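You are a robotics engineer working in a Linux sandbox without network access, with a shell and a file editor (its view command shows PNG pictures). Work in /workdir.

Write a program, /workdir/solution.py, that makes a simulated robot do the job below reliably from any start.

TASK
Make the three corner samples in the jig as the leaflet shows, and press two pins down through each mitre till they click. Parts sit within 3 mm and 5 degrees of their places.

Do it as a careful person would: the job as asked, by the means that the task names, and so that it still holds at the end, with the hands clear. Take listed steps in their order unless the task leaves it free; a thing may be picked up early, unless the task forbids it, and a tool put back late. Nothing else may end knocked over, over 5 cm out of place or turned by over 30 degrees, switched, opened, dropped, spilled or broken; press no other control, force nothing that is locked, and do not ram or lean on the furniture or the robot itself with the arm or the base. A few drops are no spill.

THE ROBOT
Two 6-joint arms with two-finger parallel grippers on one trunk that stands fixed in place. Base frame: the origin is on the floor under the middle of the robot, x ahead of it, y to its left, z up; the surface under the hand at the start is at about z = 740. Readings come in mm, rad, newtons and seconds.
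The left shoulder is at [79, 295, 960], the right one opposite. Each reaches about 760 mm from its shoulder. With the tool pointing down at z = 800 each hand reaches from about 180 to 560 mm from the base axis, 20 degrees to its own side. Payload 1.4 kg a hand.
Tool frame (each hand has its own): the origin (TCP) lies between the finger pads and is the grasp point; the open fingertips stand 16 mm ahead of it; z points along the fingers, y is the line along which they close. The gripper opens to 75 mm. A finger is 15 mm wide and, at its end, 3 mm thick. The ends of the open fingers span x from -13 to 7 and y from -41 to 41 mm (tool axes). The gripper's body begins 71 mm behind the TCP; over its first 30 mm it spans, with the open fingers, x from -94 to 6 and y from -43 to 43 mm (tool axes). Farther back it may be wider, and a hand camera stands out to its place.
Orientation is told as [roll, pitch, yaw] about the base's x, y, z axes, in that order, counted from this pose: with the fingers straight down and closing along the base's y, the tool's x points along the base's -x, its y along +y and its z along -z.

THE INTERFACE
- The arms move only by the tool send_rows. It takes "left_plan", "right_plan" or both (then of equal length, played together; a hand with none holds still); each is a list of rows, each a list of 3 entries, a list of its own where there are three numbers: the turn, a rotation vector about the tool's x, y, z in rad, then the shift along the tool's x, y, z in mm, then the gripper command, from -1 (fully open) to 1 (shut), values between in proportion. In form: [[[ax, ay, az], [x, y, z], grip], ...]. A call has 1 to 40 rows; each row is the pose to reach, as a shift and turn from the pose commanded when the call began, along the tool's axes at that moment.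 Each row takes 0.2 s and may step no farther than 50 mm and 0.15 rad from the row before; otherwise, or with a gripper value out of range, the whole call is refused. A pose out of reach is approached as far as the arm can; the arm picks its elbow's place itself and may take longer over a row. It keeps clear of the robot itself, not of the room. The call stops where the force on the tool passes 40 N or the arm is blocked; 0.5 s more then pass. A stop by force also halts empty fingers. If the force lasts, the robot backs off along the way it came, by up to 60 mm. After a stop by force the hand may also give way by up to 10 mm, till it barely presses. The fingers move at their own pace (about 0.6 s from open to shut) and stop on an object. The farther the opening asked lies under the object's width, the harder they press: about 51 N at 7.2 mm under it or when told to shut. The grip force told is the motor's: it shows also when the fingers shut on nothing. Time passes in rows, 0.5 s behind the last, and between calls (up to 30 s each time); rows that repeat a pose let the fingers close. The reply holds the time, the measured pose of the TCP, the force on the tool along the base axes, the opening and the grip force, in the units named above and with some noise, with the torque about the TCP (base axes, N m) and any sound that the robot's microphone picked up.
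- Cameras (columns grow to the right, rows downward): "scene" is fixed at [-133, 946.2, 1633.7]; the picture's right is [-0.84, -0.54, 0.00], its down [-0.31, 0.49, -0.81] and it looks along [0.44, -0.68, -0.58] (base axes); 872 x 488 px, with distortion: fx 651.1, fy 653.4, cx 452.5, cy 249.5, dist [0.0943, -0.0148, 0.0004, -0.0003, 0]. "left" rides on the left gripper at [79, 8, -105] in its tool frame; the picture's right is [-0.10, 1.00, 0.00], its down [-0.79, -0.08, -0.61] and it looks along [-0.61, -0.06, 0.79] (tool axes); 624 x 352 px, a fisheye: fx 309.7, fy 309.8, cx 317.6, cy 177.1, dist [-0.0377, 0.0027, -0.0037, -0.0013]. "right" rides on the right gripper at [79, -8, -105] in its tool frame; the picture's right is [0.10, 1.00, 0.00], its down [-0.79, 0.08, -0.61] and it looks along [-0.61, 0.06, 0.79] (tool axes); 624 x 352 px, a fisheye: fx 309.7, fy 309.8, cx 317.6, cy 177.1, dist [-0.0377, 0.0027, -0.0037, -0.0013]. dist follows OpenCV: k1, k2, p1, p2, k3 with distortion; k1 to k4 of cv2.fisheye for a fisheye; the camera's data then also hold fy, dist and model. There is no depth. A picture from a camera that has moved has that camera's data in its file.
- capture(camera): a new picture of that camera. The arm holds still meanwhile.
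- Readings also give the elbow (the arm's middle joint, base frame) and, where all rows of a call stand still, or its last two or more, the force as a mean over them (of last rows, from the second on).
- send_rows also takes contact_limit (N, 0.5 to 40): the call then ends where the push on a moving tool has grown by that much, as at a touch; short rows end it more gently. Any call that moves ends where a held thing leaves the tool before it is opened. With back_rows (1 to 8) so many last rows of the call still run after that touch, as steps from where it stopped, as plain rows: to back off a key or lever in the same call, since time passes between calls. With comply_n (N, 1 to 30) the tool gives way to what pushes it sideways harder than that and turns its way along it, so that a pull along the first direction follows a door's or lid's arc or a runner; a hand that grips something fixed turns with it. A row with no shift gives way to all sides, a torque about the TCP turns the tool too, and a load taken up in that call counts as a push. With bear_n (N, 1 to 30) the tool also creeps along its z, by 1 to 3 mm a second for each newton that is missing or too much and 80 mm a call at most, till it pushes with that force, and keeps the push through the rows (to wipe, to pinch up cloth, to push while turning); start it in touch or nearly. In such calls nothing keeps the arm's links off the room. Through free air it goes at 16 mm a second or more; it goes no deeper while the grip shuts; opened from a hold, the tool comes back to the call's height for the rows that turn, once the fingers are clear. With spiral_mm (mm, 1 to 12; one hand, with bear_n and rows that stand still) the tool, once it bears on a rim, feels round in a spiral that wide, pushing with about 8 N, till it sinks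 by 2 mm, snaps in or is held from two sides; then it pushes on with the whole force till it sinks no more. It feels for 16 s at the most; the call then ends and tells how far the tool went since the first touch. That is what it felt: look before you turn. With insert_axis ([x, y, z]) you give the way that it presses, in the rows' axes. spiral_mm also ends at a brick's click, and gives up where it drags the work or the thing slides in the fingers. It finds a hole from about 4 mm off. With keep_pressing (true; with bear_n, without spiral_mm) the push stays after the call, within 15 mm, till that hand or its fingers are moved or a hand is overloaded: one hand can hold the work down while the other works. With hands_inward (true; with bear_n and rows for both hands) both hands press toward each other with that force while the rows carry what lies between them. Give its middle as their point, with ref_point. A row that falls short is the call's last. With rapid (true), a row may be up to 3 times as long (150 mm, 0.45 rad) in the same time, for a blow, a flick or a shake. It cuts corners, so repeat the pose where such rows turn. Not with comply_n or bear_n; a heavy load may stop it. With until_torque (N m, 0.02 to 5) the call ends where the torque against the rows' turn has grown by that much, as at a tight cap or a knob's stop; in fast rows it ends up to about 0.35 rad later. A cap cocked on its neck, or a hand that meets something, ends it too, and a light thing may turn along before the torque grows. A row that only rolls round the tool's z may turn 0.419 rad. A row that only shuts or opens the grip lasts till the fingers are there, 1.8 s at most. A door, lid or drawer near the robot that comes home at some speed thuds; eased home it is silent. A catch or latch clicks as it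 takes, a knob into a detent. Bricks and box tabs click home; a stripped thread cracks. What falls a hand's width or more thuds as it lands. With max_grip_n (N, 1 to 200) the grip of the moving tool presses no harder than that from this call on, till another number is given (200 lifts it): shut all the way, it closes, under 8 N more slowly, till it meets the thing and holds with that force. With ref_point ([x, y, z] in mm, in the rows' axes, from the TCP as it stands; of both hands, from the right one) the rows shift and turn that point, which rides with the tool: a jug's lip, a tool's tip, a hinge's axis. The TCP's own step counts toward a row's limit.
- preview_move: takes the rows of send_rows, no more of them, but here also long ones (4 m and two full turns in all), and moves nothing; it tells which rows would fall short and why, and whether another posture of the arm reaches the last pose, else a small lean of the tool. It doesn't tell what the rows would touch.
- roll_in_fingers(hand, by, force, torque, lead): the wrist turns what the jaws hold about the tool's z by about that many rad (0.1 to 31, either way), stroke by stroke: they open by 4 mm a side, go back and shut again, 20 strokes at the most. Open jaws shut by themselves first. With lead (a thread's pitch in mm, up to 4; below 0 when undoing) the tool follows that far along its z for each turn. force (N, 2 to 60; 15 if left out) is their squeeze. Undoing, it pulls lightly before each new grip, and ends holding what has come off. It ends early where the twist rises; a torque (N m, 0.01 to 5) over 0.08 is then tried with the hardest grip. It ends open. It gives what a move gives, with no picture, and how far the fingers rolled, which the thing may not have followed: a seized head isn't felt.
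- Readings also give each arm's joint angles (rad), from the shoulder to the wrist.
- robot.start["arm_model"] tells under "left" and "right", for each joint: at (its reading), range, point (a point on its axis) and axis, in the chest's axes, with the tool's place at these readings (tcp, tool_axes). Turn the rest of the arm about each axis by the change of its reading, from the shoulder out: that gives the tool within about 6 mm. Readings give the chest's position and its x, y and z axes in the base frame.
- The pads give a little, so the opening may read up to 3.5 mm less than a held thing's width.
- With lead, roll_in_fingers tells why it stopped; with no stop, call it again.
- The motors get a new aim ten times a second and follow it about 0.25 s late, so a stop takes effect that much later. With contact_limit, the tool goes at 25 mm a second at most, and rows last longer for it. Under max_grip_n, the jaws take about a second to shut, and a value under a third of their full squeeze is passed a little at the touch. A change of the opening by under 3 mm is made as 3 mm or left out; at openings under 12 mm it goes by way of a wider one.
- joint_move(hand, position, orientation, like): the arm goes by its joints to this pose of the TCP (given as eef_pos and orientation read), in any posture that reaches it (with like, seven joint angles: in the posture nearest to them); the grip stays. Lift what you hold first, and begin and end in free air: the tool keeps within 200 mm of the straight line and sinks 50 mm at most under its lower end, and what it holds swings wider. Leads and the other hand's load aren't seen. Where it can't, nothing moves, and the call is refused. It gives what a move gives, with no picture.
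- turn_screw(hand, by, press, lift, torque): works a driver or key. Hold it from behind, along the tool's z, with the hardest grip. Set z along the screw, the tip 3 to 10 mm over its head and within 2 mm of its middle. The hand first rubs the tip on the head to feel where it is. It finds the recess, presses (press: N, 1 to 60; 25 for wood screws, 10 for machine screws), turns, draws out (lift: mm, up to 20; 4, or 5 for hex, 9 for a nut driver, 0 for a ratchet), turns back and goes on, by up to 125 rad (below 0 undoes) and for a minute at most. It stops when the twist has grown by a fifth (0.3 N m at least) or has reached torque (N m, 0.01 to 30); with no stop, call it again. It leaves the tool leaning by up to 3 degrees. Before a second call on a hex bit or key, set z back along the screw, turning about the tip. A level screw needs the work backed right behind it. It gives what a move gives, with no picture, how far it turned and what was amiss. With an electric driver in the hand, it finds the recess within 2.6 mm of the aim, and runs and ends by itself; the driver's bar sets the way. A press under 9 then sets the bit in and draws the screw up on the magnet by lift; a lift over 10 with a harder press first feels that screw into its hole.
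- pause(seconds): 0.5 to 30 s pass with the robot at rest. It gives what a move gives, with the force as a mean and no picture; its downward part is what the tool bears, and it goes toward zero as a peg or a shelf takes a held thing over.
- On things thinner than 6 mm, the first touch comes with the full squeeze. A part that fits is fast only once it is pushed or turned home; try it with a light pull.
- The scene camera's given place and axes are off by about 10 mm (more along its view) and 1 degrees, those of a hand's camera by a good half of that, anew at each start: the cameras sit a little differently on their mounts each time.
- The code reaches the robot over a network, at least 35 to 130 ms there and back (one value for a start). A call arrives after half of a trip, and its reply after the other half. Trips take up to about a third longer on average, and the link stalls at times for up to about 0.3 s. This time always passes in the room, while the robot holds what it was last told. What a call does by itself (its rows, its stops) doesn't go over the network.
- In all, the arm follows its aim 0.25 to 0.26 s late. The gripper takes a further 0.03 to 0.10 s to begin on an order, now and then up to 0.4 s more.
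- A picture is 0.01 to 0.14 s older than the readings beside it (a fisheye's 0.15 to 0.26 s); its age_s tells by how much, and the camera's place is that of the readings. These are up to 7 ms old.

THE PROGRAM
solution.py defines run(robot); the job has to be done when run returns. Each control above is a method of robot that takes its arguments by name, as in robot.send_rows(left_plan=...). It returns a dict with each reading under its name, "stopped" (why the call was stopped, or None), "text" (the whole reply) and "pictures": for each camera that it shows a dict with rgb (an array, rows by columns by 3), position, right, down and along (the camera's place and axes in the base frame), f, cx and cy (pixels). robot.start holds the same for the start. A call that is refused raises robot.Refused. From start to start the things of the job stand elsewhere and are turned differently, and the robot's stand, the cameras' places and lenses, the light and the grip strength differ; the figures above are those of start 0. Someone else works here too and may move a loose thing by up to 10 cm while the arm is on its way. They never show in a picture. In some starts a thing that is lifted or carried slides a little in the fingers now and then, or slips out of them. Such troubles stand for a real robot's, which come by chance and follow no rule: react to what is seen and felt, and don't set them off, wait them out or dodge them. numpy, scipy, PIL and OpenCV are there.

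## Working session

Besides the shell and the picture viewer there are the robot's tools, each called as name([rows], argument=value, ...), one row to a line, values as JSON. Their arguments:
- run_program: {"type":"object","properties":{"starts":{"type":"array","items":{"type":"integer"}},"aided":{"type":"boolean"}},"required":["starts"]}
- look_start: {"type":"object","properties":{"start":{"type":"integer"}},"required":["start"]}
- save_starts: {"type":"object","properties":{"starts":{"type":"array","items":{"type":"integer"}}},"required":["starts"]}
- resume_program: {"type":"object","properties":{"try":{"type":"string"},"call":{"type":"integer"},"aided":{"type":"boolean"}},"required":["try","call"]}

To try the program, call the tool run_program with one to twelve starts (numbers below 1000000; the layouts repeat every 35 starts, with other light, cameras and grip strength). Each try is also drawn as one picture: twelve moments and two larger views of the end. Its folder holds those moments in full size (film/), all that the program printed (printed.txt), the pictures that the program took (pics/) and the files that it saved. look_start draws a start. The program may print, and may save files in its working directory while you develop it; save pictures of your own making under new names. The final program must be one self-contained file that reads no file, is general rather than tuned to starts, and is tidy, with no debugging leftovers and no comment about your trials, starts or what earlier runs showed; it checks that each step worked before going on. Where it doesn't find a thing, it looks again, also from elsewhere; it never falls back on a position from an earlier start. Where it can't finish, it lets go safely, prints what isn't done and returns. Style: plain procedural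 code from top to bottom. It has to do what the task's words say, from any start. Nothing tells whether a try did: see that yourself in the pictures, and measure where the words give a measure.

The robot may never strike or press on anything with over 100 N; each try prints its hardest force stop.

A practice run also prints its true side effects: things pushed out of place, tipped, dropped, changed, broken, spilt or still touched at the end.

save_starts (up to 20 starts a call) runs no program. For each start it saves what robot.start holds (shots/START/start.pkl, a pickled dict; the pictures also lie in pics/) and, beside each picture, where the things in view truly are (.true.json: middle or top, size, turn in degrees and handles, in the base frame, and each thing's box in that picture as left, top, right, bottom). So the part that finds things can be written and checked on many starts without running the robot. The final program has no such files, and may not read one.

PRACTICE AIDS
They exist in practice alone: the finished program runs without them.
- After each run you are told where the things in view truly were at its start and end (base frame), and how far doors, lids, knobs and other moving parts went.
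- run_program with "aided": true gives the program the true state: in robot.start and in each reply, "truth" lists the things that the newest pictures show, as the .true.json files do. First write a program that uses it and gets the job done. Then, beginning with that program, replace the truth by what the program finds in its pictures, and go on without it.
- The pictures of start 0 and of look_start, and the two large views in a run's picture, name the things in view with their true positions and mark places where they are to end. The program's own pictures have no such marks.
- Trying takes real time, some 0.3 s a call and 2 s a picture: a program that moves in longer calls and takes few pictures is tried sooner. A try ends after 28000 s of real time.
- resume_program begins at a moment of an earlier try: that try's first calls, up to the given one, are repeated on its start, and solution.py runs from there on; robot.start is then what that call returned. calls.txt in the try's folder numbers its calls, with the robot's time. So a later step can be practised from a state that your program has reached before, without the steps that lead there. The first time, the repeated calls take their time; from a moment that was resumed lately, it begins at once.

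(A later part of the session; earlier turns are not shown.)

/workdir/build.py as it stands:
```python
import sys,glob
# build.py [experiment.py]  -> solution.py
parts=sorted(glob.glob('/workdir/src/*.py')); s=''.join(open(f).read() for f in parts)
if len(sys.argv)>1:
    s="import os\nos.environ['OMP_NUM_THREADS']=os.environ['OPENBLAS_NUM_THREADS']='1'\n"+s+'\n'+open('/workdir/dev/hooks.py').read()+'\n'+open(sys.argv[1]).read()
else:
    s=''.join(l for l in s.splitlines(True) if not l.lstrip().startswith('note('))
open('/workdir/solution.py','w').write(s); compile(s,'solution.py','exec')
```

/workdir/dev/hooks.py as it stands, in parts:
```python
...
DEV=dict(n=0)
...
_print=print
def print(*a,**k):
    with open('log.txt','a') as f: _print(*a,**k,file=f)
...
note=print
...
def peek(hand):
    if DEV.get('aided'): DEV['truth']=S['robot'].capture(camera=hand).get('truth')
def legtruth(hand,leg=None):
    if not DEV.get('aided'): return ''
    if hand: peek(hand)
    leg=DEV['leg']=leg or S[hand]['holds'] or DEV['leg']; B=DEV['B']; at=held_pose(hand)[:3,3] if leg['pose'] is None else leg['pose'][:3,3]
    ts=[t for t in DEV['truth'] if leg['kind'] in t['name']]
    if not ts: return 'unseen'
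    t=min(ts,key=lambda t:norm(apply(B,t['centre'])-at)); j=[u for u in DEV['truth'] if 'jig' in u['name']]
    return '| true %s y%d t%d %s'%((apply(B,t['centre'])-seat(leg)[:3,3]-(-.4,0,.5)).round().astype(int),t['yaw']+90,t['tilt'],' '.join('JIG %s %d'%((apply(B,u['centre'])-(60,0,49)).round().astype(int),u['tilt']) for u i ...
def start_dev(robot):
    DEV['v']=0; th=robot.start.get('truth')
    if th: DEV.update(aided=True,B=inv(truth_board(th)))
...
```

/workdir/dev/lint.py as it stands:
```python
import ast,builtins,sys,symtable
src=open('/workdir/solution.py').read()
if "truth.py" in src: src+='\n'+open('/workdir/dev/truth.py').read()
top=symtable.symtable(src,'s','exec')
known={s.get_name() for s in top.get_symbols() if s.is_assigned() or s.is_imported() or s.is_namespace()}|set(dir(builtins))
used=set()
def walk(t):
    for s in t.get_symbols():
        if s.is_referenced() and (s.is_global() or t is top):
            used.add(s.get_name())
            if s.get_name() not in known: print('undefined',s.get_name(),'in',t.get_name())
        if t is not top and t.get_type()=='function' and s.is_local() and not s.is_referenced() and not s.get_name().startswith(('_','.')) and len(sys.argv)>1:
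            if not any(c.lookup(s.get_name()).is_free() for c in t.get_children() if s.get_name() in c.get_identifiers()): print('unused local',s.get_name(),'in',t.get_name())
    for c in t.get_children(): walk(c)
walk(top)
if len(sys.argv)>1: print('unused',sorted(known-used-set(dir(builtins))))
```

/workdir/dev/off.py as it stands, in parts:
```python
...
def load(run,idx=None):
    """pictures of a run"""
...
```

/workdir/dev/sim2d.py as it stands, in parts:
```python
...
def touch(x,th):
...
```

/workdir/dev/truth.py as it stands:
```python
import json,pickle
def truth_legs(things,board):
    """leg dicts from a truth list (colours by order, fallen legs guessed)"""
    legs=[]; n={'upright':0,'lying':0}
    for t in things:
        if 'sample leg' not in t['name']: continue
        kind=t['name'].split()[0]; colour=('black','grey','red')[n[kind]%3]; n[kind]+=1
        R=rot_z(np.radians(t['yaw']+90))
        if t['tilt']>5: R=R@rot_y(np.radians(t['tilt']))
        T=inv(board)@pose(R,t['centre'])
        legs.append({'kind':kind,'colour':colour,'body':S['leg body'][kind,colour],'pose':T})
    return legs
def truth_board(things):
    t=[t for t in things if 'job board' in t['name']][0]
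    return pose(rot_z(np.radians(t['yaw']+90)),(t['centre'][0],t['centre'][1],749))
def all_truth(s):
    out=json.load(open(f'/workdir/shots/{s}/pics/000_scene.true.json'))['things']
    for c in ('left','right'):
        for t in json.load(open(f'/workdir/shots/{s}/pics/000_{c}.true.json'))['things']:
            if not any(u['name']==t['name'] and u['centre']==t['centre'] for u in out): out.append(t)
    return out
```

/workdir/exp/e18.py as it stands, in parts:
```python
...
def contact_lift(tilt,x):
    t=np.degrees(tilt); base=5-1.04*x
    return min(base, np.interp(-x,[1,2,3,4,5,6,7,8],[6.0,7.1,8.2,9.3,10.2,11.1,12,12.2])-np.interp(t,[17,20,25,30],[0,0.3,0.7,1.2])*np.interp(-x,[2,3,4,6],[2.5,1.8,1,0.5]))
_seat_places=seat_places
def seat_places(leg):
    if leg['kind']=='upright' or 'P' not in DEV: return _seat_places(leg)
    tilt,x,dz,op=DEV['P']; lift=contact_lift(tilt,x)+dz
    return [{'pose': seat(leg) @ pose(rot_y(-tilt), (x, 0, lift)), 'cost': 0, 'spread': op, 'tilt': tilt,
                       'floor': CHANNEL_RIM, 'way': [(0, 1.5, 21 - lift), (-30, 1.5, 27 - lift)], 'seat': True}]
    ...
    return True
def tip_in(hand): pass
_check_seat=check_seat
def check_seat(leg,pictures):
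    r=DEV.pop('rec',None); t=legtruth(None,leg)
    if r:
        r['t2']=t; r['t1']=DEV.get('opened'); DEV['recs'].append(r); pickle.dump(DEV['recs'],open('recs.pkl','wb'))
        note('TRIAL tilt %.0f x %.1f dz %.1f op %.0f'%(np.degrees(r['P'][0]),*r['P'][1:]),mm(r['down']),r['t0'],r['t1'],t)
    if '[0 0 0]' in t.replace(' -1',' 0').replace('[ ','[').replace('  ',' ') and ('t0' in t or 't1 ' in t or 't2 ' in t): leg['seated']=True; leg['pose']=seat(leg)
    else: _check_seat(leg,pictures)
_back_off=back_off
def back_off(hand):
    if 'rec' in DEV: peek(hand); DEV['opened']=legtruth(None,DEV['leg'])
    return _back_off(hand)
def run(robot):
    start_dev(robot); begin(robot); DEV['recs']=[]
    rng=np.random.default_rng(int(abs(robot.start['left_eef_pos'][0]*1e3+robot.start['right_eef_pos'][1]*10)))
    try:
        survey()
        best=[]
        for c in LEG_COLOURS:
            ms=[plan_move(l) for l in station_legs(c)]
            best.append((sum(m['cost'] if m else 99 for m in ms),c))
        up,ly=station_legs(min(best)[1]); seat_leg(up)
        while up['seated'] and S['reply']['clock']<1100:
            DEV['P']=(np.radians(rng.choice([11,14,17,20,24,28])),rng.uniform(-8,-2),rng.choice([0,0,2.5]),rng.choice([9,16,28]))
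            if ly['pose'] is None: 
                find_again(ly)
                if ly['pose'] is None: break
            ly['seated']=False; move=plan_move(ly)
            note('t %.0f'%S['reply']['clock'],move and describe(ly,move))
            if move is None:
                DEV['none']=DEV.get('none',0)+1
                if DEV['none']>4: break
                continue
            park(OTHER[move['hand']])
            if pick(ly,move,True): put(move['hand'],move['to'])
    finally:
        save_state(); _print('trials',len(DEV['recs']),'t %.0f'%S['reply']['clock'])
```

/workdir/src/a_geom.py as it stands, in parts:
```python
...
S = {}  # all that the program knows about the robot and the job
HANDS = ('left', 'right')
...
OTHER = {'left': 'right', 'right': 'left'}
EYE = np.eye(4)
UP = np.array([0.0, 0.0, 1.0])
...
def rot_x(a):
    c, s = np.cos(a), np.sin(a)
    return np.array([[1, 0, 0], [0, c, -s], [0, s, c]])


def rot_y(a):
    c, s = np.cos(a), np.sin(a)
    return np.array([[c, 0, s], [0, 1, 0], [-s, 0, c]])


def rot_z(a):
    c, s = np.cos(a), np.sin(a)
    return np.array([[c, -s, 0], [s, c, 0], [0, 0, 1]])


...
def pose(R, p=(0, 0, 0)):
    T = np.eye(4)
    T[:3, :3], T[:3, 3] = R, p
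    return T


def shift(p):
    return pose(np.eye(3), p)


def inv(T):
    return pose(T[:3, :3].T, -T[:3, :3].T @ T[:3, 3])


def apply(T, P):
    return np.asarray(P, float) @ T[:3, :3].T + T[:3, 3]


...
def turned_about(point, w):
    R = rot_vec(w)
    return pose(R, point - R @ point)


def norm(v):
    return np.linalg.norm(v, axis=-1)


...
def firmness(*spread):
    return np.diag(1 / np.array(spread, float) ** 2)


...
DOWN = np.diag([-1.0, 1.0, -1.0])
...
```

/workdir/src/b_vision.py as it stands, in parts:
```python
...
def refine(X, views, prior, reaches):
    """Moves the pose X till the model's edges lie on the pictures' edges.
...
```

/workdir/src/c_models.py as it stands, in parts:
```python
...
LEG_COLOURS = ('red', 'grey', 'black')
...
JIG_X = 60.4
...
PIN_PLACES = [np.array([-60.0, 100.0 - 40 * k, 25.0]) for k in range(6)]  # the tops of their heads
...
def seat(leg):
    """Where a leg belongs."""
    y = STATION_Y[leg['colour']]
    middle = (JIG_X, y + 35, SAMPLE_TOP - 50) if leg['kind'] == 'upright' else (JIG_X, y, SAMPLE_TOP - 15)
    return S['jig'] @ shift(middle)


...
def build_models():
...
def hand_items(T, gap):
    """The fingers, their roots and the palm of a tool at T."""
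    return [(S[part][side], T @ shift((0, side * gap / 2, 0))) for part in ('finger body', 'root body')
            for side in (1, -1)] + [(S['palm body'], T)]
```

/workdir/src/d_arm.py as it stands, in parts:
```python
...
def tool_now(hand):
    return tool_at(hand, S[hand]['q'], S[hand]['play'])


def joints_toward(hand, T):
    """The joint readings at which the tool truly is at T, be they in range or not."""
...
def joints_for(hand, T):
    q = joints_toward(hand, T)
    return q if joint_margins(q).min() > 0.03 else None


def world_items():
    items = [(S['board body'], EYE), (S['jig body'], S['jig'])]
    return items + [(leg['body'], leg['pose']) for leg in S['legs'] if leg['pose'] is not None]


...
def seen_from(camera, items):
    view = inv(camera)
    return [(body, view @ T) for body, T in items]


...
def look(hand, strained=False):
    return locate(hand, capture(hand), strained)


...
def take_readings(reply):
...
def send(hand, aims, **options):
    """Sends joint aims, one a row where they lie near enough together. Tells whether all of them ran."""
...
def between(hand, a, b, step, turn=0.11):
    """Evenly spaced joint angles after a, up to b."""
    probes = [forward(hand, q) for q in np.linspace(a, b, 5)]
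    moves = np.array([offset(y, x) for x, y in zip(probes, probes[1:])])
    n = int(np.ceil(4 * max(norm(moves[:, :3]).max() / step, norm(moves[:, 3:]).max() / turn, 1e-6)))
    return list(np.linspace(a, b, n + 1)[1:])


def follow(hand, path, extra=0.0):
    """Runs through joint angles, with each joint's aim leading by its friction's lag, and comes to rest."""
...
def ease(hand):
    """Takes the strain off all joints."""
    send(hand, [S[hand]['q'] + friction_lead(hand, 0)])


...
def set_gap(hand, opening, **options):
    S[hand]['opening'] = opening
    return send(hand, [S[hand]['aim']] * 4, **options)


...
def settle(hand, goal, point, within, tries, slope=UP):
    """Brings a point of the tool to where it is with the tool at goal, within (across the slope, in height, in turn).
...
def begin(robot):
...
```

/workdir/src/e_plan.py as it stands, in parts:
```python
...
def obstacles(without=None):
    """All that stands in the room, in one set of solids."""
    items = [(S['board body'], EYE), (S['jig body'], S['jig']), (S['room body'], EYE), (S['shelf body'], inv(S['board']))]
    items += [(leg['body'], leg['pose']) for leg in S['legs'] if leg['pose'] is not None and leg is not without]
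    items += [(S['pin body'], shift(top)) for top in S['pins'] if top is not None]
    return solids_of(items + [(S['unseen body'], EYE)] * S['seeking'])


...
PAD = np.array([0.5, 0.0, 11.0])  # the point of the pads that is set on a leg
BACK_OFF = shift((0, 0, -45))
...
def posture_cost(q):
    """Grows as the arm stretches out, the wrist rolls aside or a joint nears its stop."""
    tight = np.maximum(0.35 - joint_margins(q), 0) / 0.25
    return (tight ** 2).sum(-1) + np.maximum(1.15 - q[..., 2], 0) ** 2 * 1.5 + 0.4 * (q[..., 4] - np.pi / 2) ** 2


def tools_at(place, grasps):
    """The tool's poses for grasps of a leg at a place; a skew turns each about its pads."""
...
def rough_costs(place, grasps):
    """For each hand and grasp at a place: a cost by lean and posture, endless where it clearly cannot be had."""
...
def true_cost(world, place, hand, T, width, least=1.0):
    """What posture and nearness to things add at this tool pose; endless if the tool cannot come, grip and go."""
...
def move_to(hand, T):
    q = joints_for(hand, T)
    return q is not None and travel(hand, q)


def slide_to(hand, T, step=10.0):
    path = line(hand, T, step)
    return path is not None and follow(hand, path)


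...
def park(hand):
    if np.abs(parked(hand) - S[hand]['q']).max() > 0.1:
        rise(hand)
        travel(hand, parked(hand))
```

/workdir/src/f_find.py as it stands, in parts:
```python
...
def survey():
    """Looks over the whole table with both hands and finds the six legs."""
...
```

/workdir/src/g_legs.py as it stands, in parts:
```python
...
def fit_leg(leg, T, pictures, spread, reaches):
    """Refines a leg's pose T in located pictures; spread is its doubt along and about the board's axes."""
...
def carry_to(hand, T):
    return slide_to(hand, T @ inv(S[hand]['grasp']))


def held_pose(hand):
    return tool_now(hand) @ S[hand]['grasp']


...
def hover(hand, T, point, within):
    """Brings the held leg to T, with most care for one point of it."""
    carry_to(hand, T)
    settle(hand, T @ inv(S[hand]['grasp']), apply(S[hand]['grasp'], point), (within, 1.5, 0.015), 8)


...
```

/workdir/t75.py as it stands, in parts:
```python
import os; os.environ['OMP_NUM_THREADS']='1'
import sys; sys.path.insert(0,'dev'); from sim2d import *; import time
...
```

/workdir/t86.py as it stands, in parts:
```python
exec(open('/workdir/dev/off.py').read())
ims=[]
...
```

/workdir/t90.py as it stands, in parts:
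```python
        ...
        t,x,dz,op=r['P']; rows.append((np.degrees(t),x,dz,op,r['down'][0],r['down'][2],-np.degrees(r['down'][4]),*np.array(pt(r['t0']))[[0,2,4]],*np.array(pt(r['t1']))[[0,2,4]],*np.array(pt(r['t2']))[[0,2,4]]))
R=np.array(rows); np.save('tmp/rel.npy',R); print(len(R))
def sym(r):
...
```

```bash
cd /workdir; cat > t91.py <<'EOF'
import os; os.environ['OMP_NUM_THREADS']='1'
import sys; sys.path.insert(0,'dev'); from sim2d import *; import time
R=np.load('tmp/rel.npy'); R=R[np.abs(R[:,4])<12]; MU=[0.15,0.3,0.45,0.6,0.8,1.0]; n=len(R)
x=np.tile((R[:,4]+R[:,7])/2,len(MU)); th=np.radians(np.tile(R[:,6],len(MU))); mu=np.repeat(MU,n); op=np.tile(R[:,3],len(MU))
z=np.maximum(touch(x,th),96.5+np.tile(R[:,8],len(MU))-0.3); r=np.exp(1j*th); h0=x+1j*z+r*5j
def hand(t): return h0+1j*r*max(t-0.5,0)*100, th, 17.92+np.minimum(t*float(sys.argv[2]),op)
a,b,c=sim(x,z,th.copy(),mu,hand,0.9,muf=float(sys.argv[1]))
cls=lambda t,z: np.where(z<-5,3,np.where(np.abs(t)<4,0,np.where(np.abs(t)<22,1,2)))
true=cls(R[:,15],R[:,14])
for k,m in enumerate(MU):
    s=slice(k*n,k*n+n); p=cls(np.degrees(c[s]),b[s]-96.5); C=np.zeros((4,4),int); np.add.at(C,(true,p),1)
    print(m,(p==true).mean().round(2),C[:3].tolist(),np.median(np.degrees(c[s])[p==2]).round(1) if (p==2).any() else '', np.median(np.degrees(c[s])[p==1]).round(1) if (p==1).any() else '')
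EOF
(python t91.py 1.0 120 > tmp/a.txt & python t91.py 1.0 50 > tmp/b.txt; wait); cat tmp/a.txt; echo; cat tmp/b.txt
```

```text
0.15 0.68 [[1, 28, 13, 0], [0, 11, 11, 0], [3, 28, 165, 0]] 39.2 17.1
0.3 0.55 [[1, 36, 5, 0], [0, 19, 3, 0], [9, 63, 124, 0]] 39.2 16.1
0.45 0.38 [[6, 36, 0, 0], [0, 20, 2, 0], [25, 99, 72, 0]] 34.6 15.6
0.6 0.34 [[18, 24, 0, 0], [4, 17, 1, 0], [41, 102, 53, 0]] 32.0 14.2
0.8 0.33 [[35, 7, 0, 0], [9, 12, 1, 0], [74, 84, 38, 0]] 32.4 13.6
1.0 0.28 [[15, 27, 0, 0], [6, 14, 2, 0], [45, 106, 45, 0]] 30.7 -8.8

0.15 0.57 [[2, 14, 26, 0], [0, 7, 15, 0], [6, 51, 139, 0]] 39.2 17.9
0.3 0.55 [[1, 15, 26, 0], [0, 6, 16, 0], [5, 54, 137, 0]] 39.2 17.9
0.45 0.52 [[1, 21, 20, 0], [0, 8, 14, 0], [6, 62, 128, 0]] 34.0 17.9
0.6 0.38 [[0, 38, 4, 0], [0, 21, 1, 0], [15, 102, 79, 0]] 31.9 17.8
0.8 0.3 [[27, 15, 0, 0], [12, 9, 1, 0], [42, 113, 41, 0]] 31.2 15.5
1.0 0.28 [[11, 31, 0, 0], [4, 16, 2, 0], [19, 131, 46, 0]] 30.2 -8.8
```

```bash
cd /workdir; cat > exp/e19.py <<'EOF'
# skewed pinch experiment
def fit_grasp(hand, picture, grasp):
    arm = S[hand]
    backdrop = seen_from(picture['pose'], world_items()) + seen_from(arm['mount'], hand_items(EYE, arm['gap']))
    axes = np.kron(np.eye(2), grasp[:3, :3])
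    def views(X):
        return [(picture, seen_from(arm['mount'], [(arm['holds']['body'], X)]) + backdrop, (0,))]
    return refine(grasp, views, axes.T @ firmness(2, 1, 2, 0.06, 0.04, 0.04) @ axes, (10, 5, 3))
def tr(hand,leg):
    peek(hand); ts=[t for t in DEV['truth'] if 'lying' in t['name']]; at=tool_now(hand)[:3,3]
    if not ts: return None
    t=min(ts,key=lambda t:norm(apply(DEV['B'],t['centre'])-at)); return t
def tl(hand,leg):
    t=tr(hand,leg); return '%d/%.1f'%(t['tilt'],S[hand]['gap']) if t else '?'
def run(robot):
    start_dev(robot); begin(robot)
    rng=np.random.default_rng(int(abs(robot.start['left_eef_pos'][0]*1e3+robot.start['right_eef_pos'][1]*10))); n=0
    try:
        survey()
        lys=[l for l in S['legs'] if l['kind']=='lying' and l['pose'][2,2]>0.99]
        for it in range(60):
            if S['reply']['clock']>650 or not lys: break
            leg=lys[0]; world=obstacles(leg); best=None
            delta=np.radians(rng.choice([12,18,24])); phi=np.radians(rng.choice([0,35])); up=rng.choice([0,2,4]); force=rng.choice([6,15,200])
            for hand in HANDS:
              for sd in (1,-1):
                for sp in (1,-1):
                  for flip in (0,np.pi):
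                    R=leg['pose'][:3,:3]@rot_y(sd*delta)@rot_x(sp*phi)@rot_z(np.pi/2+flip)@DOWN
                    T=pose(R,apply(leg['pose'],(0,0,10+up)))@shift(-PAD); q=joints_for(hand,T)
                    if q is None: continue
                    c=posture_cost(q)+true_cost(world,{'way':[(0,0,25)],'spread':20},hand,T,17.8)+0.5*(sd<0)
                    if np.isfinite(c) and (best is None or c<best[0]): best=c,hand,inv(leg['pose'])@T,sd
            if best is None: lys=lys[1:]+lys[:1]; continue
            _,hand,G,sd=best; arm=S[hand]; park(OTHER[hand]); arm['opening']=38.0
            move_to(hand,leg['pose']@G@BACK_OFF)
            for _ in range(2):
                fit=fit_leg(leg,leg['pose'],[look(hand)],(3,3,0.3,0.01,0.01,0.08),(12,6,3))
                if fit['score']>0.27: leg['pose']=fit['pose']
                T=leg['pose']@G; slide_to(hand,T@shift((0,0,-14)))
            slide_to(hand,T); settle(hand,T,PAD,(0.6,0.8,0.03),10)
            miss=inv(leg['pose'])[:3,:3]@(apply(tool_now(hand),PAD)-apply(T,PAD)); home=leg['pose']; grasp=inv(tool_now(hand))@home; leg['pose']=None
            set_gap(hand,0.0,max_grip_n=float(force)); send(hand,[arm['aim']]*6); out=[tl(hand,leg)]
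            arm.update({'holds':leg,'grasp':grasp,'width':17.8}); slide_to(hand,shift((0,0,25))@T); out.append(tl(hand,leg))
            take_readings(robot.pause(seconds=10)); out.append(tl(hand,leg))
            for d in ((0,0,110),(-20,20,110),(0,0,25)): slide_to(hand,shift(d)@T,25)
            out.append(tl(hand,leg)); pic=look(hand)
            fits=[fit_grasp(hand,pic,grasp@turned_about(np.array([0,0,10.]),(0,sd*delta*k,0))) for k in (0,0.5,1)]; fit=max(fits,key=lambda f:f['score']); arm['grasp']=fit['pose']
            note('SKEW d%.0f s%d phi%.0f up%d F%d miss %.1f %.1f'%(np.degrees(delta),sd,np.degrees(phi),up,force,miss[0]*sd,miss[2]),*out,'fit %.2f %.1f'%(fit['score'],np.degrees(np.arccos(held_pose(hand)[2,2]))),'sq',arm['squeeze']); n+=1
            if arm['gap']>10:
                hover(hand,shift(8*UP)@home,(0,0,-10),2); carry_to(hand,shift(-1.5*UP)@home); ease(hand)
            arm['holds']=None; set_gap(hand,38.0,max_grip_n=200.0); back_off(hand); t=tr(hand,leg)
            fit=fit_leg(leg,home,[look(hand)],(3,3,0.3,0.01,0.01,0.08),(12,6,3))
            if t is None or t['tilt']>5 or fit['score']<0.2:
                note('fell'); lys=lys[1:]; slide_to(hand,shift(60*UP)@tool_now(hand))
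            else: leg['pose']=fit['pose']
    finally:
        _print('trials',n,'t %.0f'%S['reply']['clock'])
EOF
python build.py exp/e19.py && python dev/lint.py
```

```text
(no output)
```

run_program(starts=[5,24,28,30,32], aided=true)

```text
start 5: the program ran to its end; ended at 586 s after 333 calls; force stops 0; side effects: none; picture: runs/036_start5/film.png
truly, at the start (base frame, mm): upright sample leg middle [391.0, 330.0, 799.0], turned -85.0 degrees; lying sample leg middle [287.0, -26.0, 764.0], turned 120.0 degrees; upright sample leg middle [267.0, 296.0, 799.0], turned 176.0 degrees; lying sample leg middle [280.0, 125.0, 764.0], turned 142.0 degrees; upright sample leg middle [330.0, 487.0, 799.0], turned -54.0 degrees; lying sample leg middle [297.0, -124.0, 764.0], turned -6.0 degrees; corner sample job board middle [430.0, 68.0, 757.0], turned -90.0 degrees; pinning jig middle [490.0, 68.0, 798.0], turned -90.0 degrees; keepsake button middle [283.0, 588.0, 750.0], turned -90.0 degrees; peg holder middle [283.0, 648.0, 744.0], turned -90.0 degrees
truly, at the end (base frame, mm): upright sample leg middle [391.0, 330.0, 799.0], turned -84.0 degrees; lying sample leg middle [266.0, -31.0, 758.0], turned 121.0 degrees; upright sample leg middle [267.0, 296.0, 799.0], turned 176.0 degrees; lying sample leg middle [265.0, 112.0, 758.0], turned 144.0 degrees; upright sample leg middle [330.0, 487.0, 799.0], turned -54.0 degrees; lying sample leg middle [314.0, -113.0, 758.0], turned -9.0 degrees; corner pin middle [370.0, 8.0, 761.0], turned -90.0 degrees; corner pin middle [370.0, -32.0, 761.0], turned -90.0 degrees; corner sample job board middle [430.0, 68.0, 757.0], turned -90.0 degrees; pinning jig middle [491.0, 69.0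, 798.0], turned -90.0 degrees; keepsake button middle [283.0, 588.0, 750.0], turned -90.0 degrees; peg holder middle [283.0, 648.0, 744.0], turned -90.0 degrees; keepsake plate middle [283.0, 688.0, 750.0], turned -90.0 degrees; leaflet middle [724.0, -5.0, 873.0], turned -89.0 degrees
trials 7 t 586

start 24: the program ran to its end; ended at 458 s after 319 calls; force stops 0; side effects: none; picture: runs/036_start24/film.png
truly, at the start (base frame, mm): upright sample leg middle [563.0, 279.0, 799.0], turned 113.0 degrees; lying sample leg middle [501.0, -286.0, 764.0], turned -124.0 degrees; upright sample leg middle [446.0, 231.0, 799.0], turned -159.0 degrees; lying sample leg middle [287.0, -192.0, 764.0], turned -158.0 degrees; upright sample leg middle [342.0, 382.0, 799.0], turned -47.0 degrees; lying sample leg middle [269.0, -299.0, 764.0], turned -61.0 degrees; corner sample job board middle [430.0, -32.0, 757.0], turned -90.0 degrees; pinning jig middle [490.0, -32.0, 798.0], turned -90.0 degrees; keepsake button middle [283.0, 488.0, 750.0], turned -90.0 degrees
truly, at the end (base frame, mm): upright sample leg middle [563.0, 279.0, 799.0], turned 113.0 degrees; lying sample leg middle [516.0, -274.0, 764.0], turned -123.0 degrees; upright sample leg middle [446.0, 231.0, 799.0], turned -159.0 degrees; lying sample leg middle [280.0, -177.0, 758.0], turned -159.0 degrees; upright sample leg middle [342.0, 382.0, 799.0], turned -47.0 degrees; lying sample leg middle [285.0, -291.0, 758.0], turned -68.0 degrees; corner pin middle [370.0, -132.0, 761.0], turned -90.0 degrees; keepsake button middle [283.0, 488.0, 750.0], turned -90.0 degrees; pinning jig middle [490.0, -32.0, 798.0], turned -90.0 degrees; leaflet middle [738.0, -151.0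, 873.0], turned -85.0 degrees; peg holder middle [283.0, 548.0, 744.0], turned -90.0 degrees; corner sample job board middle [430.0, -32.0, 757.0], turned -90.0 degrees; keepsake plate middle [283.0, 588.0, 750.0], turned -90.0 degrees
trials 9 t 458

start 28: the program ran to its end; ended at 310 s after 163 calls; force stops 0; side effects: none; picture: runs/036_start28/film.png
truly, at the start (base frame, mm): upright sample leg middle [475.0, 246.0, 799.0], turned -59.0 degrees; lying sample leg middle [319.0, -151.0, 764.0], turned 36.0 degrees; upright sample leg middle [256.0, 178.0, 799.0], turned 93.0 degrees; lying sample leg middle [226.0, -232.0, 764.0], turned -26.0 degrees; upright sample leg middle [539.0, 387.0, 799.0], turned 62.0 degrees; lying sample leg middle [252.0, -37.0, 764.0], turned 108.0 degrees; pinning jig middle [440.0, 18.0, 798.0], turned -90.0 degrees; corner sample job board middle [380.0, 18.0, 757.0], turned -90.0 degrees; leaflet middle [697.0, 119.0, 873.0], turned -79.0 degrees
truly, at the end (base frame, mm): upright sample leg middle [475.0, 246.0, 799.0], turned -59.0 degrees; lying sample leg middle [309.0, -134.0, 758.0], turned 35.0 degrees; upright sample leg middle [256.0, 178.0, 799.0], turned 93.0 degrees; lying sample leg middle [240.0, -211.0, 758.0], turned -26.0 degrees; upright sample leg middle [539.0, 387.0, 799.0], turned 62.0 degrees; lying sample leg middle [242.0, -42.0, 758.0], turned 99.0 degrees; corner pin middle [320.0, 118.0, 761.0], turned -90.0 degrees; corner pin middle [320.0, 78.0, 761.0], turned -90.0 degrees; corner pin middle [320.0, 38.0, 761.0], turned -90.0 degrees; corner pin middle [320.0, -2.0, 761.0], turned -90.0 degrees; corner pin middle [320.0, -42.0, 761.0], turned -90.0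 degrees; corner pin middle [320.0, -82.0, 761.0], turned -90.0 degrees; keepsake button middle [233.0, 538.0, 750.0], turned -90.0 degrees; corner sample job board middle [380.0, 18.0, 757.0], turned -90.0 degrees; pinning jig middle [440.0, 18.0, 798.0], turned -90.0 degrees; peg holder middle [233.0, 598.0, 744.0], turned -90.0 degrees
trials 4 t 310

start 30: the program ran to its end; ended at 333 s after 227 calls; force stops 0; side effects: none; picture: runs/036_start30/film.png
truly, at the start (base frame, mm): upright sample leg middle [346.0, 56.0, 799.0], turned 43.0 degrees; lying sample leg middle [376.0, -420.0, 764.0], turned -93.0 degrees; upright sample leg middle [462.0, 133.0, 799.0], turned -31.0 degrees; lying sample leg middle [278.0, -318.0, 764.0], turned 6.0 degrees; upright sample leg middle [412.0, 140.0, 799.0], turned 96.0 degrees; lying sample leg middle [303.0, -433.0, 764.0], turned -120.0 degrees; corner sample job board middle [430.0, -132.0, 757.0], turned -90.0 degrees; pinning jig middle [490.0, -132.0, 798.0], turned -90.0 degrees; keepsake button middle [283.0, 388.0, 750.0], turned -90.0 degrees; leaflet middle [717.0, -182.0, 873.0], turned -88.0 degrees
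truly, at the end (base frame, mm): upright sample leg middle [347.0, 56.0, 799.0], turned 44.0 degrees; lying sample leg middle [394.0, -426.0, 758.0], turned -91.0 degrees; upright sample leg middle [463.0, 132.0, 799.0], turned -30.0 degrees; lying sample leg middle [283.0, -340.0, 758.0], turned 10.0 degrees; upright sample leg middle [413.0, 139.0, 799.0], turned 97.0 degrees; lying sample leg middle [290.0, -418.0, 758.0], turned -121.0 degrees; corner pin middle [372.0, -33.0, 761.0], turned -90.0 degrees; corner pin middle [373.0, -73.0, 761.0], turned -90.0 degrees; corner pin middle [373.0, -113.0, 761.0], turned -90.0 degrees; corner pin middle [373.0, -153.0, 761.0], turned -90.0 degrees; corner pin middle [373.0, -193.0, 761.0], turned -90.0 degrees; keepsake button middle [283.0, 388.0, 750.0], turned -90.0 degrees; keepsake plate middle [283.0, 488.0, 750.0], turned -90.0 degrees; peg holder middle [283.0, 448.0, 744.0], turned -90.0 degrees; corner sample job board middle [433.0, -132.0, 757.0], turned -90.0 degrees; pinning jig middle [492.0, -133.0, 798.0], turned -90.0 degrees
trials 6 t 333

start 32: the program ran to its end; ended at 421 s after 230 calls; force stops 0; side effects: none; picture: runs/036_start32/film.png
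truly, at the start (base frame, mm): upright sample leg middle [251.0, 400.0, 799.0], turned 13.0 degrees; lying sample leg middle [338.0, -343.0, 764.0], turned 79.0 degrees; upright sample leg middle [492.0, 439.0, 799.0], turned 144.0 degrees; lying sample leg middle [408.0, -352.0, 764.0], turned 77.0 degrees; upright sample leg middle [472.0, 278.0, 799.0], turned 110.0 degrees; lying sample leg middle [226.0, -343.0, 764.0], turned -94.0 degrees; pinning jig middle [440.0, 18.0, 798.0], turned -90.0 degrees; corner sample job board middle [380.0, 18.0, 757.0], turned -90.0 degrees; leaflet middle [702.0, 16.0, 873.0], turned -97.0 degrees
truly, at the end (base frame, mm): upright sample leg middle [252.0, 400.0, 799.0], turned 13.0 degrees; lying sample leg middle [328.0, -339.0, 758.0], turned 86.0 degrees; upright sample leg middle [492.0, 439.0, 799.0], turned 144.0 degrees; lying sample leg middle [430.0, -363.0, 758.0], turned 116.0 degrees; upright sample leg middle [472.0, 278.0, 799.0], turned 110.0 degrees; lying sample leg middle [237.0, -344.0, 758.0], turned -95.0 degrees; corner pin middle [320.0, 118.0, 761.0], turned -90.0 degrees; corner pin middle [320.0, 78.0, 761.0], turned -90.0 degrees; corner pin middle [320.0, 38.0, 761.0], turned -90.0 degrees; corner pin middle [320.0, -2.0, 761.0], turned -90.0 degrees; corner pin middle [320.0, -42.0, 761.0], turned -90.0 degrees; corner pin middle [320.0, -82.0, 761.0], turned -90.0 degrees; keepsake button middle [233.0, 538.0, 750.0], turned -90.0 degrees; peg holder middle [233.0, 598.0, 744.0], turned -90.0 degrees; keepsake plate middle [233.0, 638.0, 750.0], turned -90.0 degrees; pinning jig middle [440.0, 18.0, 798.0], turned -90.0 degrees
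trials 6 t 421
```

```bash
cd /workdir; grep -h -e SKEW -e fell runs/036*/log.txt | sort
```

```text
SKEW d12 s1 phi0 up0 F15 miss 0.4 0.5 5/18.3 6/18.3 6/18.0 6/18.0 fit 0.55 6.9 sq 11.9
SKEW d12 s1 phi0 up0 F200 miss 0.1 -0.7 15/17.4 15/17.4 14/17.4 14/17.4 fit 0.63 11.7 sq 54.2
SKEW d12 s1 phi0 up2 F6 miss 0.0 0.1 5/18.5 5/18.5 5/18.5 6/18.5 fit 0.46 9.8 sq 5.8
SKEW d12 s1 phi0 up4 F200 miss 0.4 0.4 16/17.1 16/17.1 16/17.1 16/17.1 fit 0.64 15.0 sq 54.8
SKEW d12 s1 phi35 up0 F6 miss -0.4 -0.1 12/17.7 12/17.7 12/17.7 12/17.7 fit 0.52 12.3 sq 5.9
SKEW d12 s1 phi35 up2 F15 miss 0.5 0.2 10/18.0 10/17.7 10/17.7 10/17.7 fit 0.48 9.5 sq 10.6
SKEW d12 s1 phi35 up4 F15 miss -0.0 0.5 1/19.6 1/19.2 1/19.0 1/19.0 fit 0.51 1.5 sq 9.7
SKEW d18 s-1 phi0 up2 F200 miss 0.2 -0.3 13/17.7 13/17.7 13/17.5 90/0.0 fit 0.02 7.5 sq 36.4
SKEW d18 s-1 phi35 up2 F200 miss 0.0 0.7 20/17.1 19/17.1 19/17.1 19/17.1 fit 0.66 17.4 sq 54.1
SKEW d18 s-1 phi35 up4 F200 miss -0.0 0.4 15/17.1 15/17.1 15/17.1 15/17.1 fit 0.49 13.6 sq 54.1
SKEW d18 s1 phi0 up0 F15 miss 0.0 0.3 2/20.1 11/18.3 11/18.3 11/18.3 fit 0.60 11.5 sq 13.2
SKEW d18 s1 phi0 up2 F15 miss -0.1 0.5 9/18.5 11/18.2 11/18.2 12/18.2 fit 0.67 11.3 sq 10.5
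SKEW d18 s1 phi0 up4 F6 miss 0.1 0.3 2/19.2 2/19.2 2/19.2 2/19.2 fit 0.50 13.4 sq 6.4
SKEW d18 s1 phi35 up2 F15 miss 0.2 -0.3 20/17.4 20/17.4 20/17.4 19/17.4 fit 0.57 19.2 sq 14.5
SKEW d18 s1 phi35 up4 F15 miss -0.1 0.4 23/17.7 22/17.7 21/17.4 22/17.4 fit 0.55 21.3 sq 12.6
SKEW d18 s1 phi35 up4 F200 miss -0.1 -0.7 20/17.4 20/17.4 20/17.1 19/17.1 fit 0.46 18.9 sq 54.8
SKEW d18 s1 phi35 up4 F200 miss -0.2 0.7 22/17.4 21/17.4 20/17.1 20/17.1 fit 0.58 20.1 sq 54.6
SKEW d18 s1 phi35 up4 F6 miss -0.4 -0.1 17/17.5 16/17.5 16/17.5 16/17.5 fit 0.40 16.9 sq 6.2
SKEW d18 s1 phi35 up4 F6 miss 0.3 -0.2 18/17.4 18/17.4 18/17.4 19/17.4 fit 0.51 18.4 sq 8.9
SKEW d24 s-1 phi0 up2 F15 miss -0.3 0.1 3/20.6 2/20.2 2/20.2 2/20.2 fit 0.56 2.8 sq 11.1
SKEW d24 s-1 phi35 up2 F15 miss -0.1 -0.2 24/17.4 25/17.4 25/17.4 25/17.4 fit 0.52 24.7 sq 11.8
SKEW d24 s-1 phi35 up2 F200 miss 0.1 0.0 25/17.1 24/17.1 24/17.1 90/0.0 fit 0.02 12.7 sq 38.7
SKEW d24 s-1 phi35 up2 F200 miss 0.4 -0.0 26/17.2 26/17.2 26/17.2 26/17.2 fit 0.51 25.3 sq 50.2
SKEW d24 s1 phi0 up0 F6 miss 0.3 -0.3 5/22.7 90/0.0 90/0.0 90/0.0 fit 0.02 1.1 sq 0.0
SKEW d24 s1 phi0 up4 F6 miss -0.0 0.2 5/21.6 0/0.0 0/0.0 0/0.0 fit 0.17 3.3 sq 19.0
SKEW d24 s1 phi35 up2 F15 miss 0.1 0.6 23/17.4 21/17.4 22/17.4 22/17.4 fit 0.49 22.1 sq 13.6
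SKEW d24 s1 phi35 up2 F15 miss 0.3 -0.3 3/21.2 26/17.7 26/17.7 26/17.7 fit 0.46 25.2 sq 14.7
SKEW d24 s1 phi35 up2 F200 miss 0.1 -0.4 25/17.2 24/17.2 24/17.2 24/17.2 fit 0.43 23.2 sq 49.6
SKEW d24 s1 phi35 up2 F6 miss 0.4 0.1 24/17.5 24/17.5 24/17.5 24/17.5 fit 0.36 23.2 sq 5.8
SKEW d24 s1 phi35 up2 F6 miss 9.3 5.6 21/0.3 90/0.3 90/0.3 90/0.3 fit 0.01 11.6 sq 0.0
SKEW d24 s1 phi35 up4 F15 miss -0.5 -0.1 12/19.0 12/18.8 12/18.8 12/18.8 fit 0.52 18.6 sq 13.0
SKEW d24 s1 phi35 up4 F6 miss -0.4 0.5 26/17.4 27/17.4 26/17.4 27/17.4 fit 0.51 26.6 sq 7.7
fell
fell
fell
fell
fell
fell
fell
fell
fell
fell
fell
fell
fell
fell
fell
```

```bash
cd /workdir; cat > t92.py <<'EOF'
import sys,time
exec(open("dev/off.py").read())
build_models()
for s in map(int,sys.argv[1:]):
    th=all_truth(s); S.update(seeking=False,jig=EYE,pins=list(PIN_PLACES),board=truth_board(th)); S['legs']=truth_legs(th,S['board'])
    for h in HANDS: S[h]={'seen':[],'holds':None,'stand':S['board']}
    for l in S['legs']: l['pose']=seat(l)
    out=[]
    for leg in sorted([l for l in S['legs'] if l['kind']=='lying'],key=lambda l:LEG_COLOURS.index(l['colour'])):
        world=obstacles(leg); g=S['grasps']['lying']; res='none'
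        for place in seat_places(leg):
            c=rough_costs(place,g); ok=[]
            for col in np.argsort(c)[:60]:
                if c[col]==np.inf: break
                k,i=divmod(col,len(g['cost'])); T=tools_at(place,g['pose'][i]); tc=true_cost(world,place,HANDS[k],T,g['width'][i])
                if tc<np.inf: ok.append((c[col]+tc-place['cost'],HANDS[k][0],np.degrees(np.arctan2(T[1,2],-T[2,2])),g['width'][i]))
            if ok: res='t%.0f n%d c%.1f %s lean%.0f w%.0f'%(np.degrees(place['tilt']),len(ok),*min(ok)); break
        out.append(res)
    print(s,S['board'][:2,3],' | '.join(out),flush=True)
EOF
python t92.py 13 3 31 11 6 4 12 14 0 1 7 8 9 10 21 22 33
```

```text
13 [ 530. -182.] t8 n58 c1.7 r lean-0 w18 | t6 n19 c1.9 r lean30 w18 | t6 n13 c1.5 r lean30 w18
3 [ 530. -132.] t8 n58 c1.4 r lean10 w18 | t6 n24 c1.5 r lean30 w18 | t6 n4 c2.9 r lean30 w18
31 [530. -82.] t6 n12 c2.4 r lean30 w18 | t6 n18 c1.3 r lean30 w18 | t6 n6 c2.0 l lean-30 w18
11 [530. -32.] t6 n24 c1.5 r lean30 w18 | t6 n7 c1.9 r lean30 w18 | t6 n17 c1.4 l lean-30 w18
6 [530.  18.] t6 n22 c1.4 r lean30 w18 | t6 n4 c2.9 l lean-30 w18 | t6 n22 c1.5 l lean-30 w18
4 [530.  68.] t6 n13 c1.4 r lean30 w18 | t6 n12 c1.5 l lean-30 w18 | t6 n18 c2.0 l lean-30 w18
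12 [580. -32.] t17 n45 c1.7 r lean41 w18 | t17 n4 c3.4 r lean31 w18 | t17 n19 c1.7 l lean-41 w18
14 [580.  68.] t17 n11 c2.9 r lean31 w18 | t17 n12 c2.0 l lean-41 w18 | t17 n53 c1.6 l lean-10 w18
0 [480.  68.] t0 n6 c1.5 r lean40 w18 | t0 n6 c1.9 l lean-40 w18 | t0 n25 c2.3 l lean-10 w18
1 [480. -82.] t0 n32 c1.8 r lean30 w18 | t0 n10 c2.0 r lean40 w18 | t0 n4 c1.6 l lean-40 w18
7 [480.  18.] t0 n16 c1.4 r lean40 w18 | t0 n3 c2.0 l lean-40 w18 | t0 n18 c1.9 l lean-40 w18
8 [480.  68.] t0 n6 c1.5 r lean40 w18 | t0 n6 c1.9 l lean-40 w18 | t0 n25 c2.3 l lean-10 w18
9 [480. -82.] t0 n32 c1.8 r lean30 w18 | t0 n10 c2.0 r lean40 w18 | t0 n4 c1.6 l lean-40 w18
10 [480.  68.] t0 n6 c1.5 r lean40 w18 | t0 n6 c1.9 l lean-40 w18 | t0 n25 c2.3 l lean-10 w18
21 [ 480. -132.] t0 n41 c2.3 r lean20 w18 | t0 n17 c1.7 r lean30 w18 | t0 n2 c1.7 l lean-40 w18
22 [480. -82.] t0 n32 c1.8 r lean30 w18 | t0 n10 c2.0 r lean40 w18 | t0 n4 c1.6 l lean-40 w18
33 [480. -32.] t0 n23 c1.4 r lean40 w18 | t0 n4 c2.5 r lean40 w18 | t0 n11 c1.6 l lean-40 w18
```

```bash
cd /workdir; python - <<'EOF'
s=open('exp/e18.py').read()
s=s.replace("def tip_in(hand): pass","""def tip_in(hand):
    arm=S[hand]; x2,dx0,op=DEV['Q']; r=DEV['rec']; r['Q']=DEV['Q']
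    if x2 is None: return
    set_gap(hand, arm['width'] + op); peek(hand); r['free']=legtruth(None,DEV['leg'])
    T=tool_now(hand); tip = np.array([0.3 - 6.2 * np.sign(T[2, 0]), -np.sign(T[0, 1]) * arm['gap'] / 2, 16]); p=apply(T,tip)-(JIG_X,0,0); r['path']=[p]
    for goal in ([p[0]+dx0,p[1],p[2]+0.3*dx0],[x2,p[1],112.5],[x2+1,p[1],120]):
        if norm(goal-p)<0.5: continue
        tool=shift(goal-p)@T
        follow(hand, between(hand, arm['q'], joints_toward(hand, tool), 2.0)); r['path'].append(apply(tool_now(hand),tip)-(JIG_X,0,0))
    r['path']=np.array(r['path'])""")
s=s.replace("DEV['P']=(np.radians(rng.choice([11,14,17,20,24,28])),rng.uniform(-8,-2),rng.choice([0,0,2.5]),rng.choice([9,16,28]))",
"""t=rng.choice([5.5,8,11,17,17,17,20,20]); DEV['P']=(np.radians(t),rng.uniform(-3,-1) if t>6 else rng.uniform(-2,0),0,9)
            DEV['Q']=(None,0,0) if t<10 and rng.random()<0.5 else (rng.uniform(-13.5,-8.5),rng.choice([0,1.5]),3.7)""")
s=s.replace("return min(base,","return min(base, np.interp(t,[5.5,8,11],[3.5,6,99]),")
s=s.replace("S['reply']['clock']<1100","S['reply']['clock']<1000")
open('exp/e20.py','w').write(s)
EOF
python build.py exp/e20.py && python dev/lint.py
```

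```text
(no output)
```

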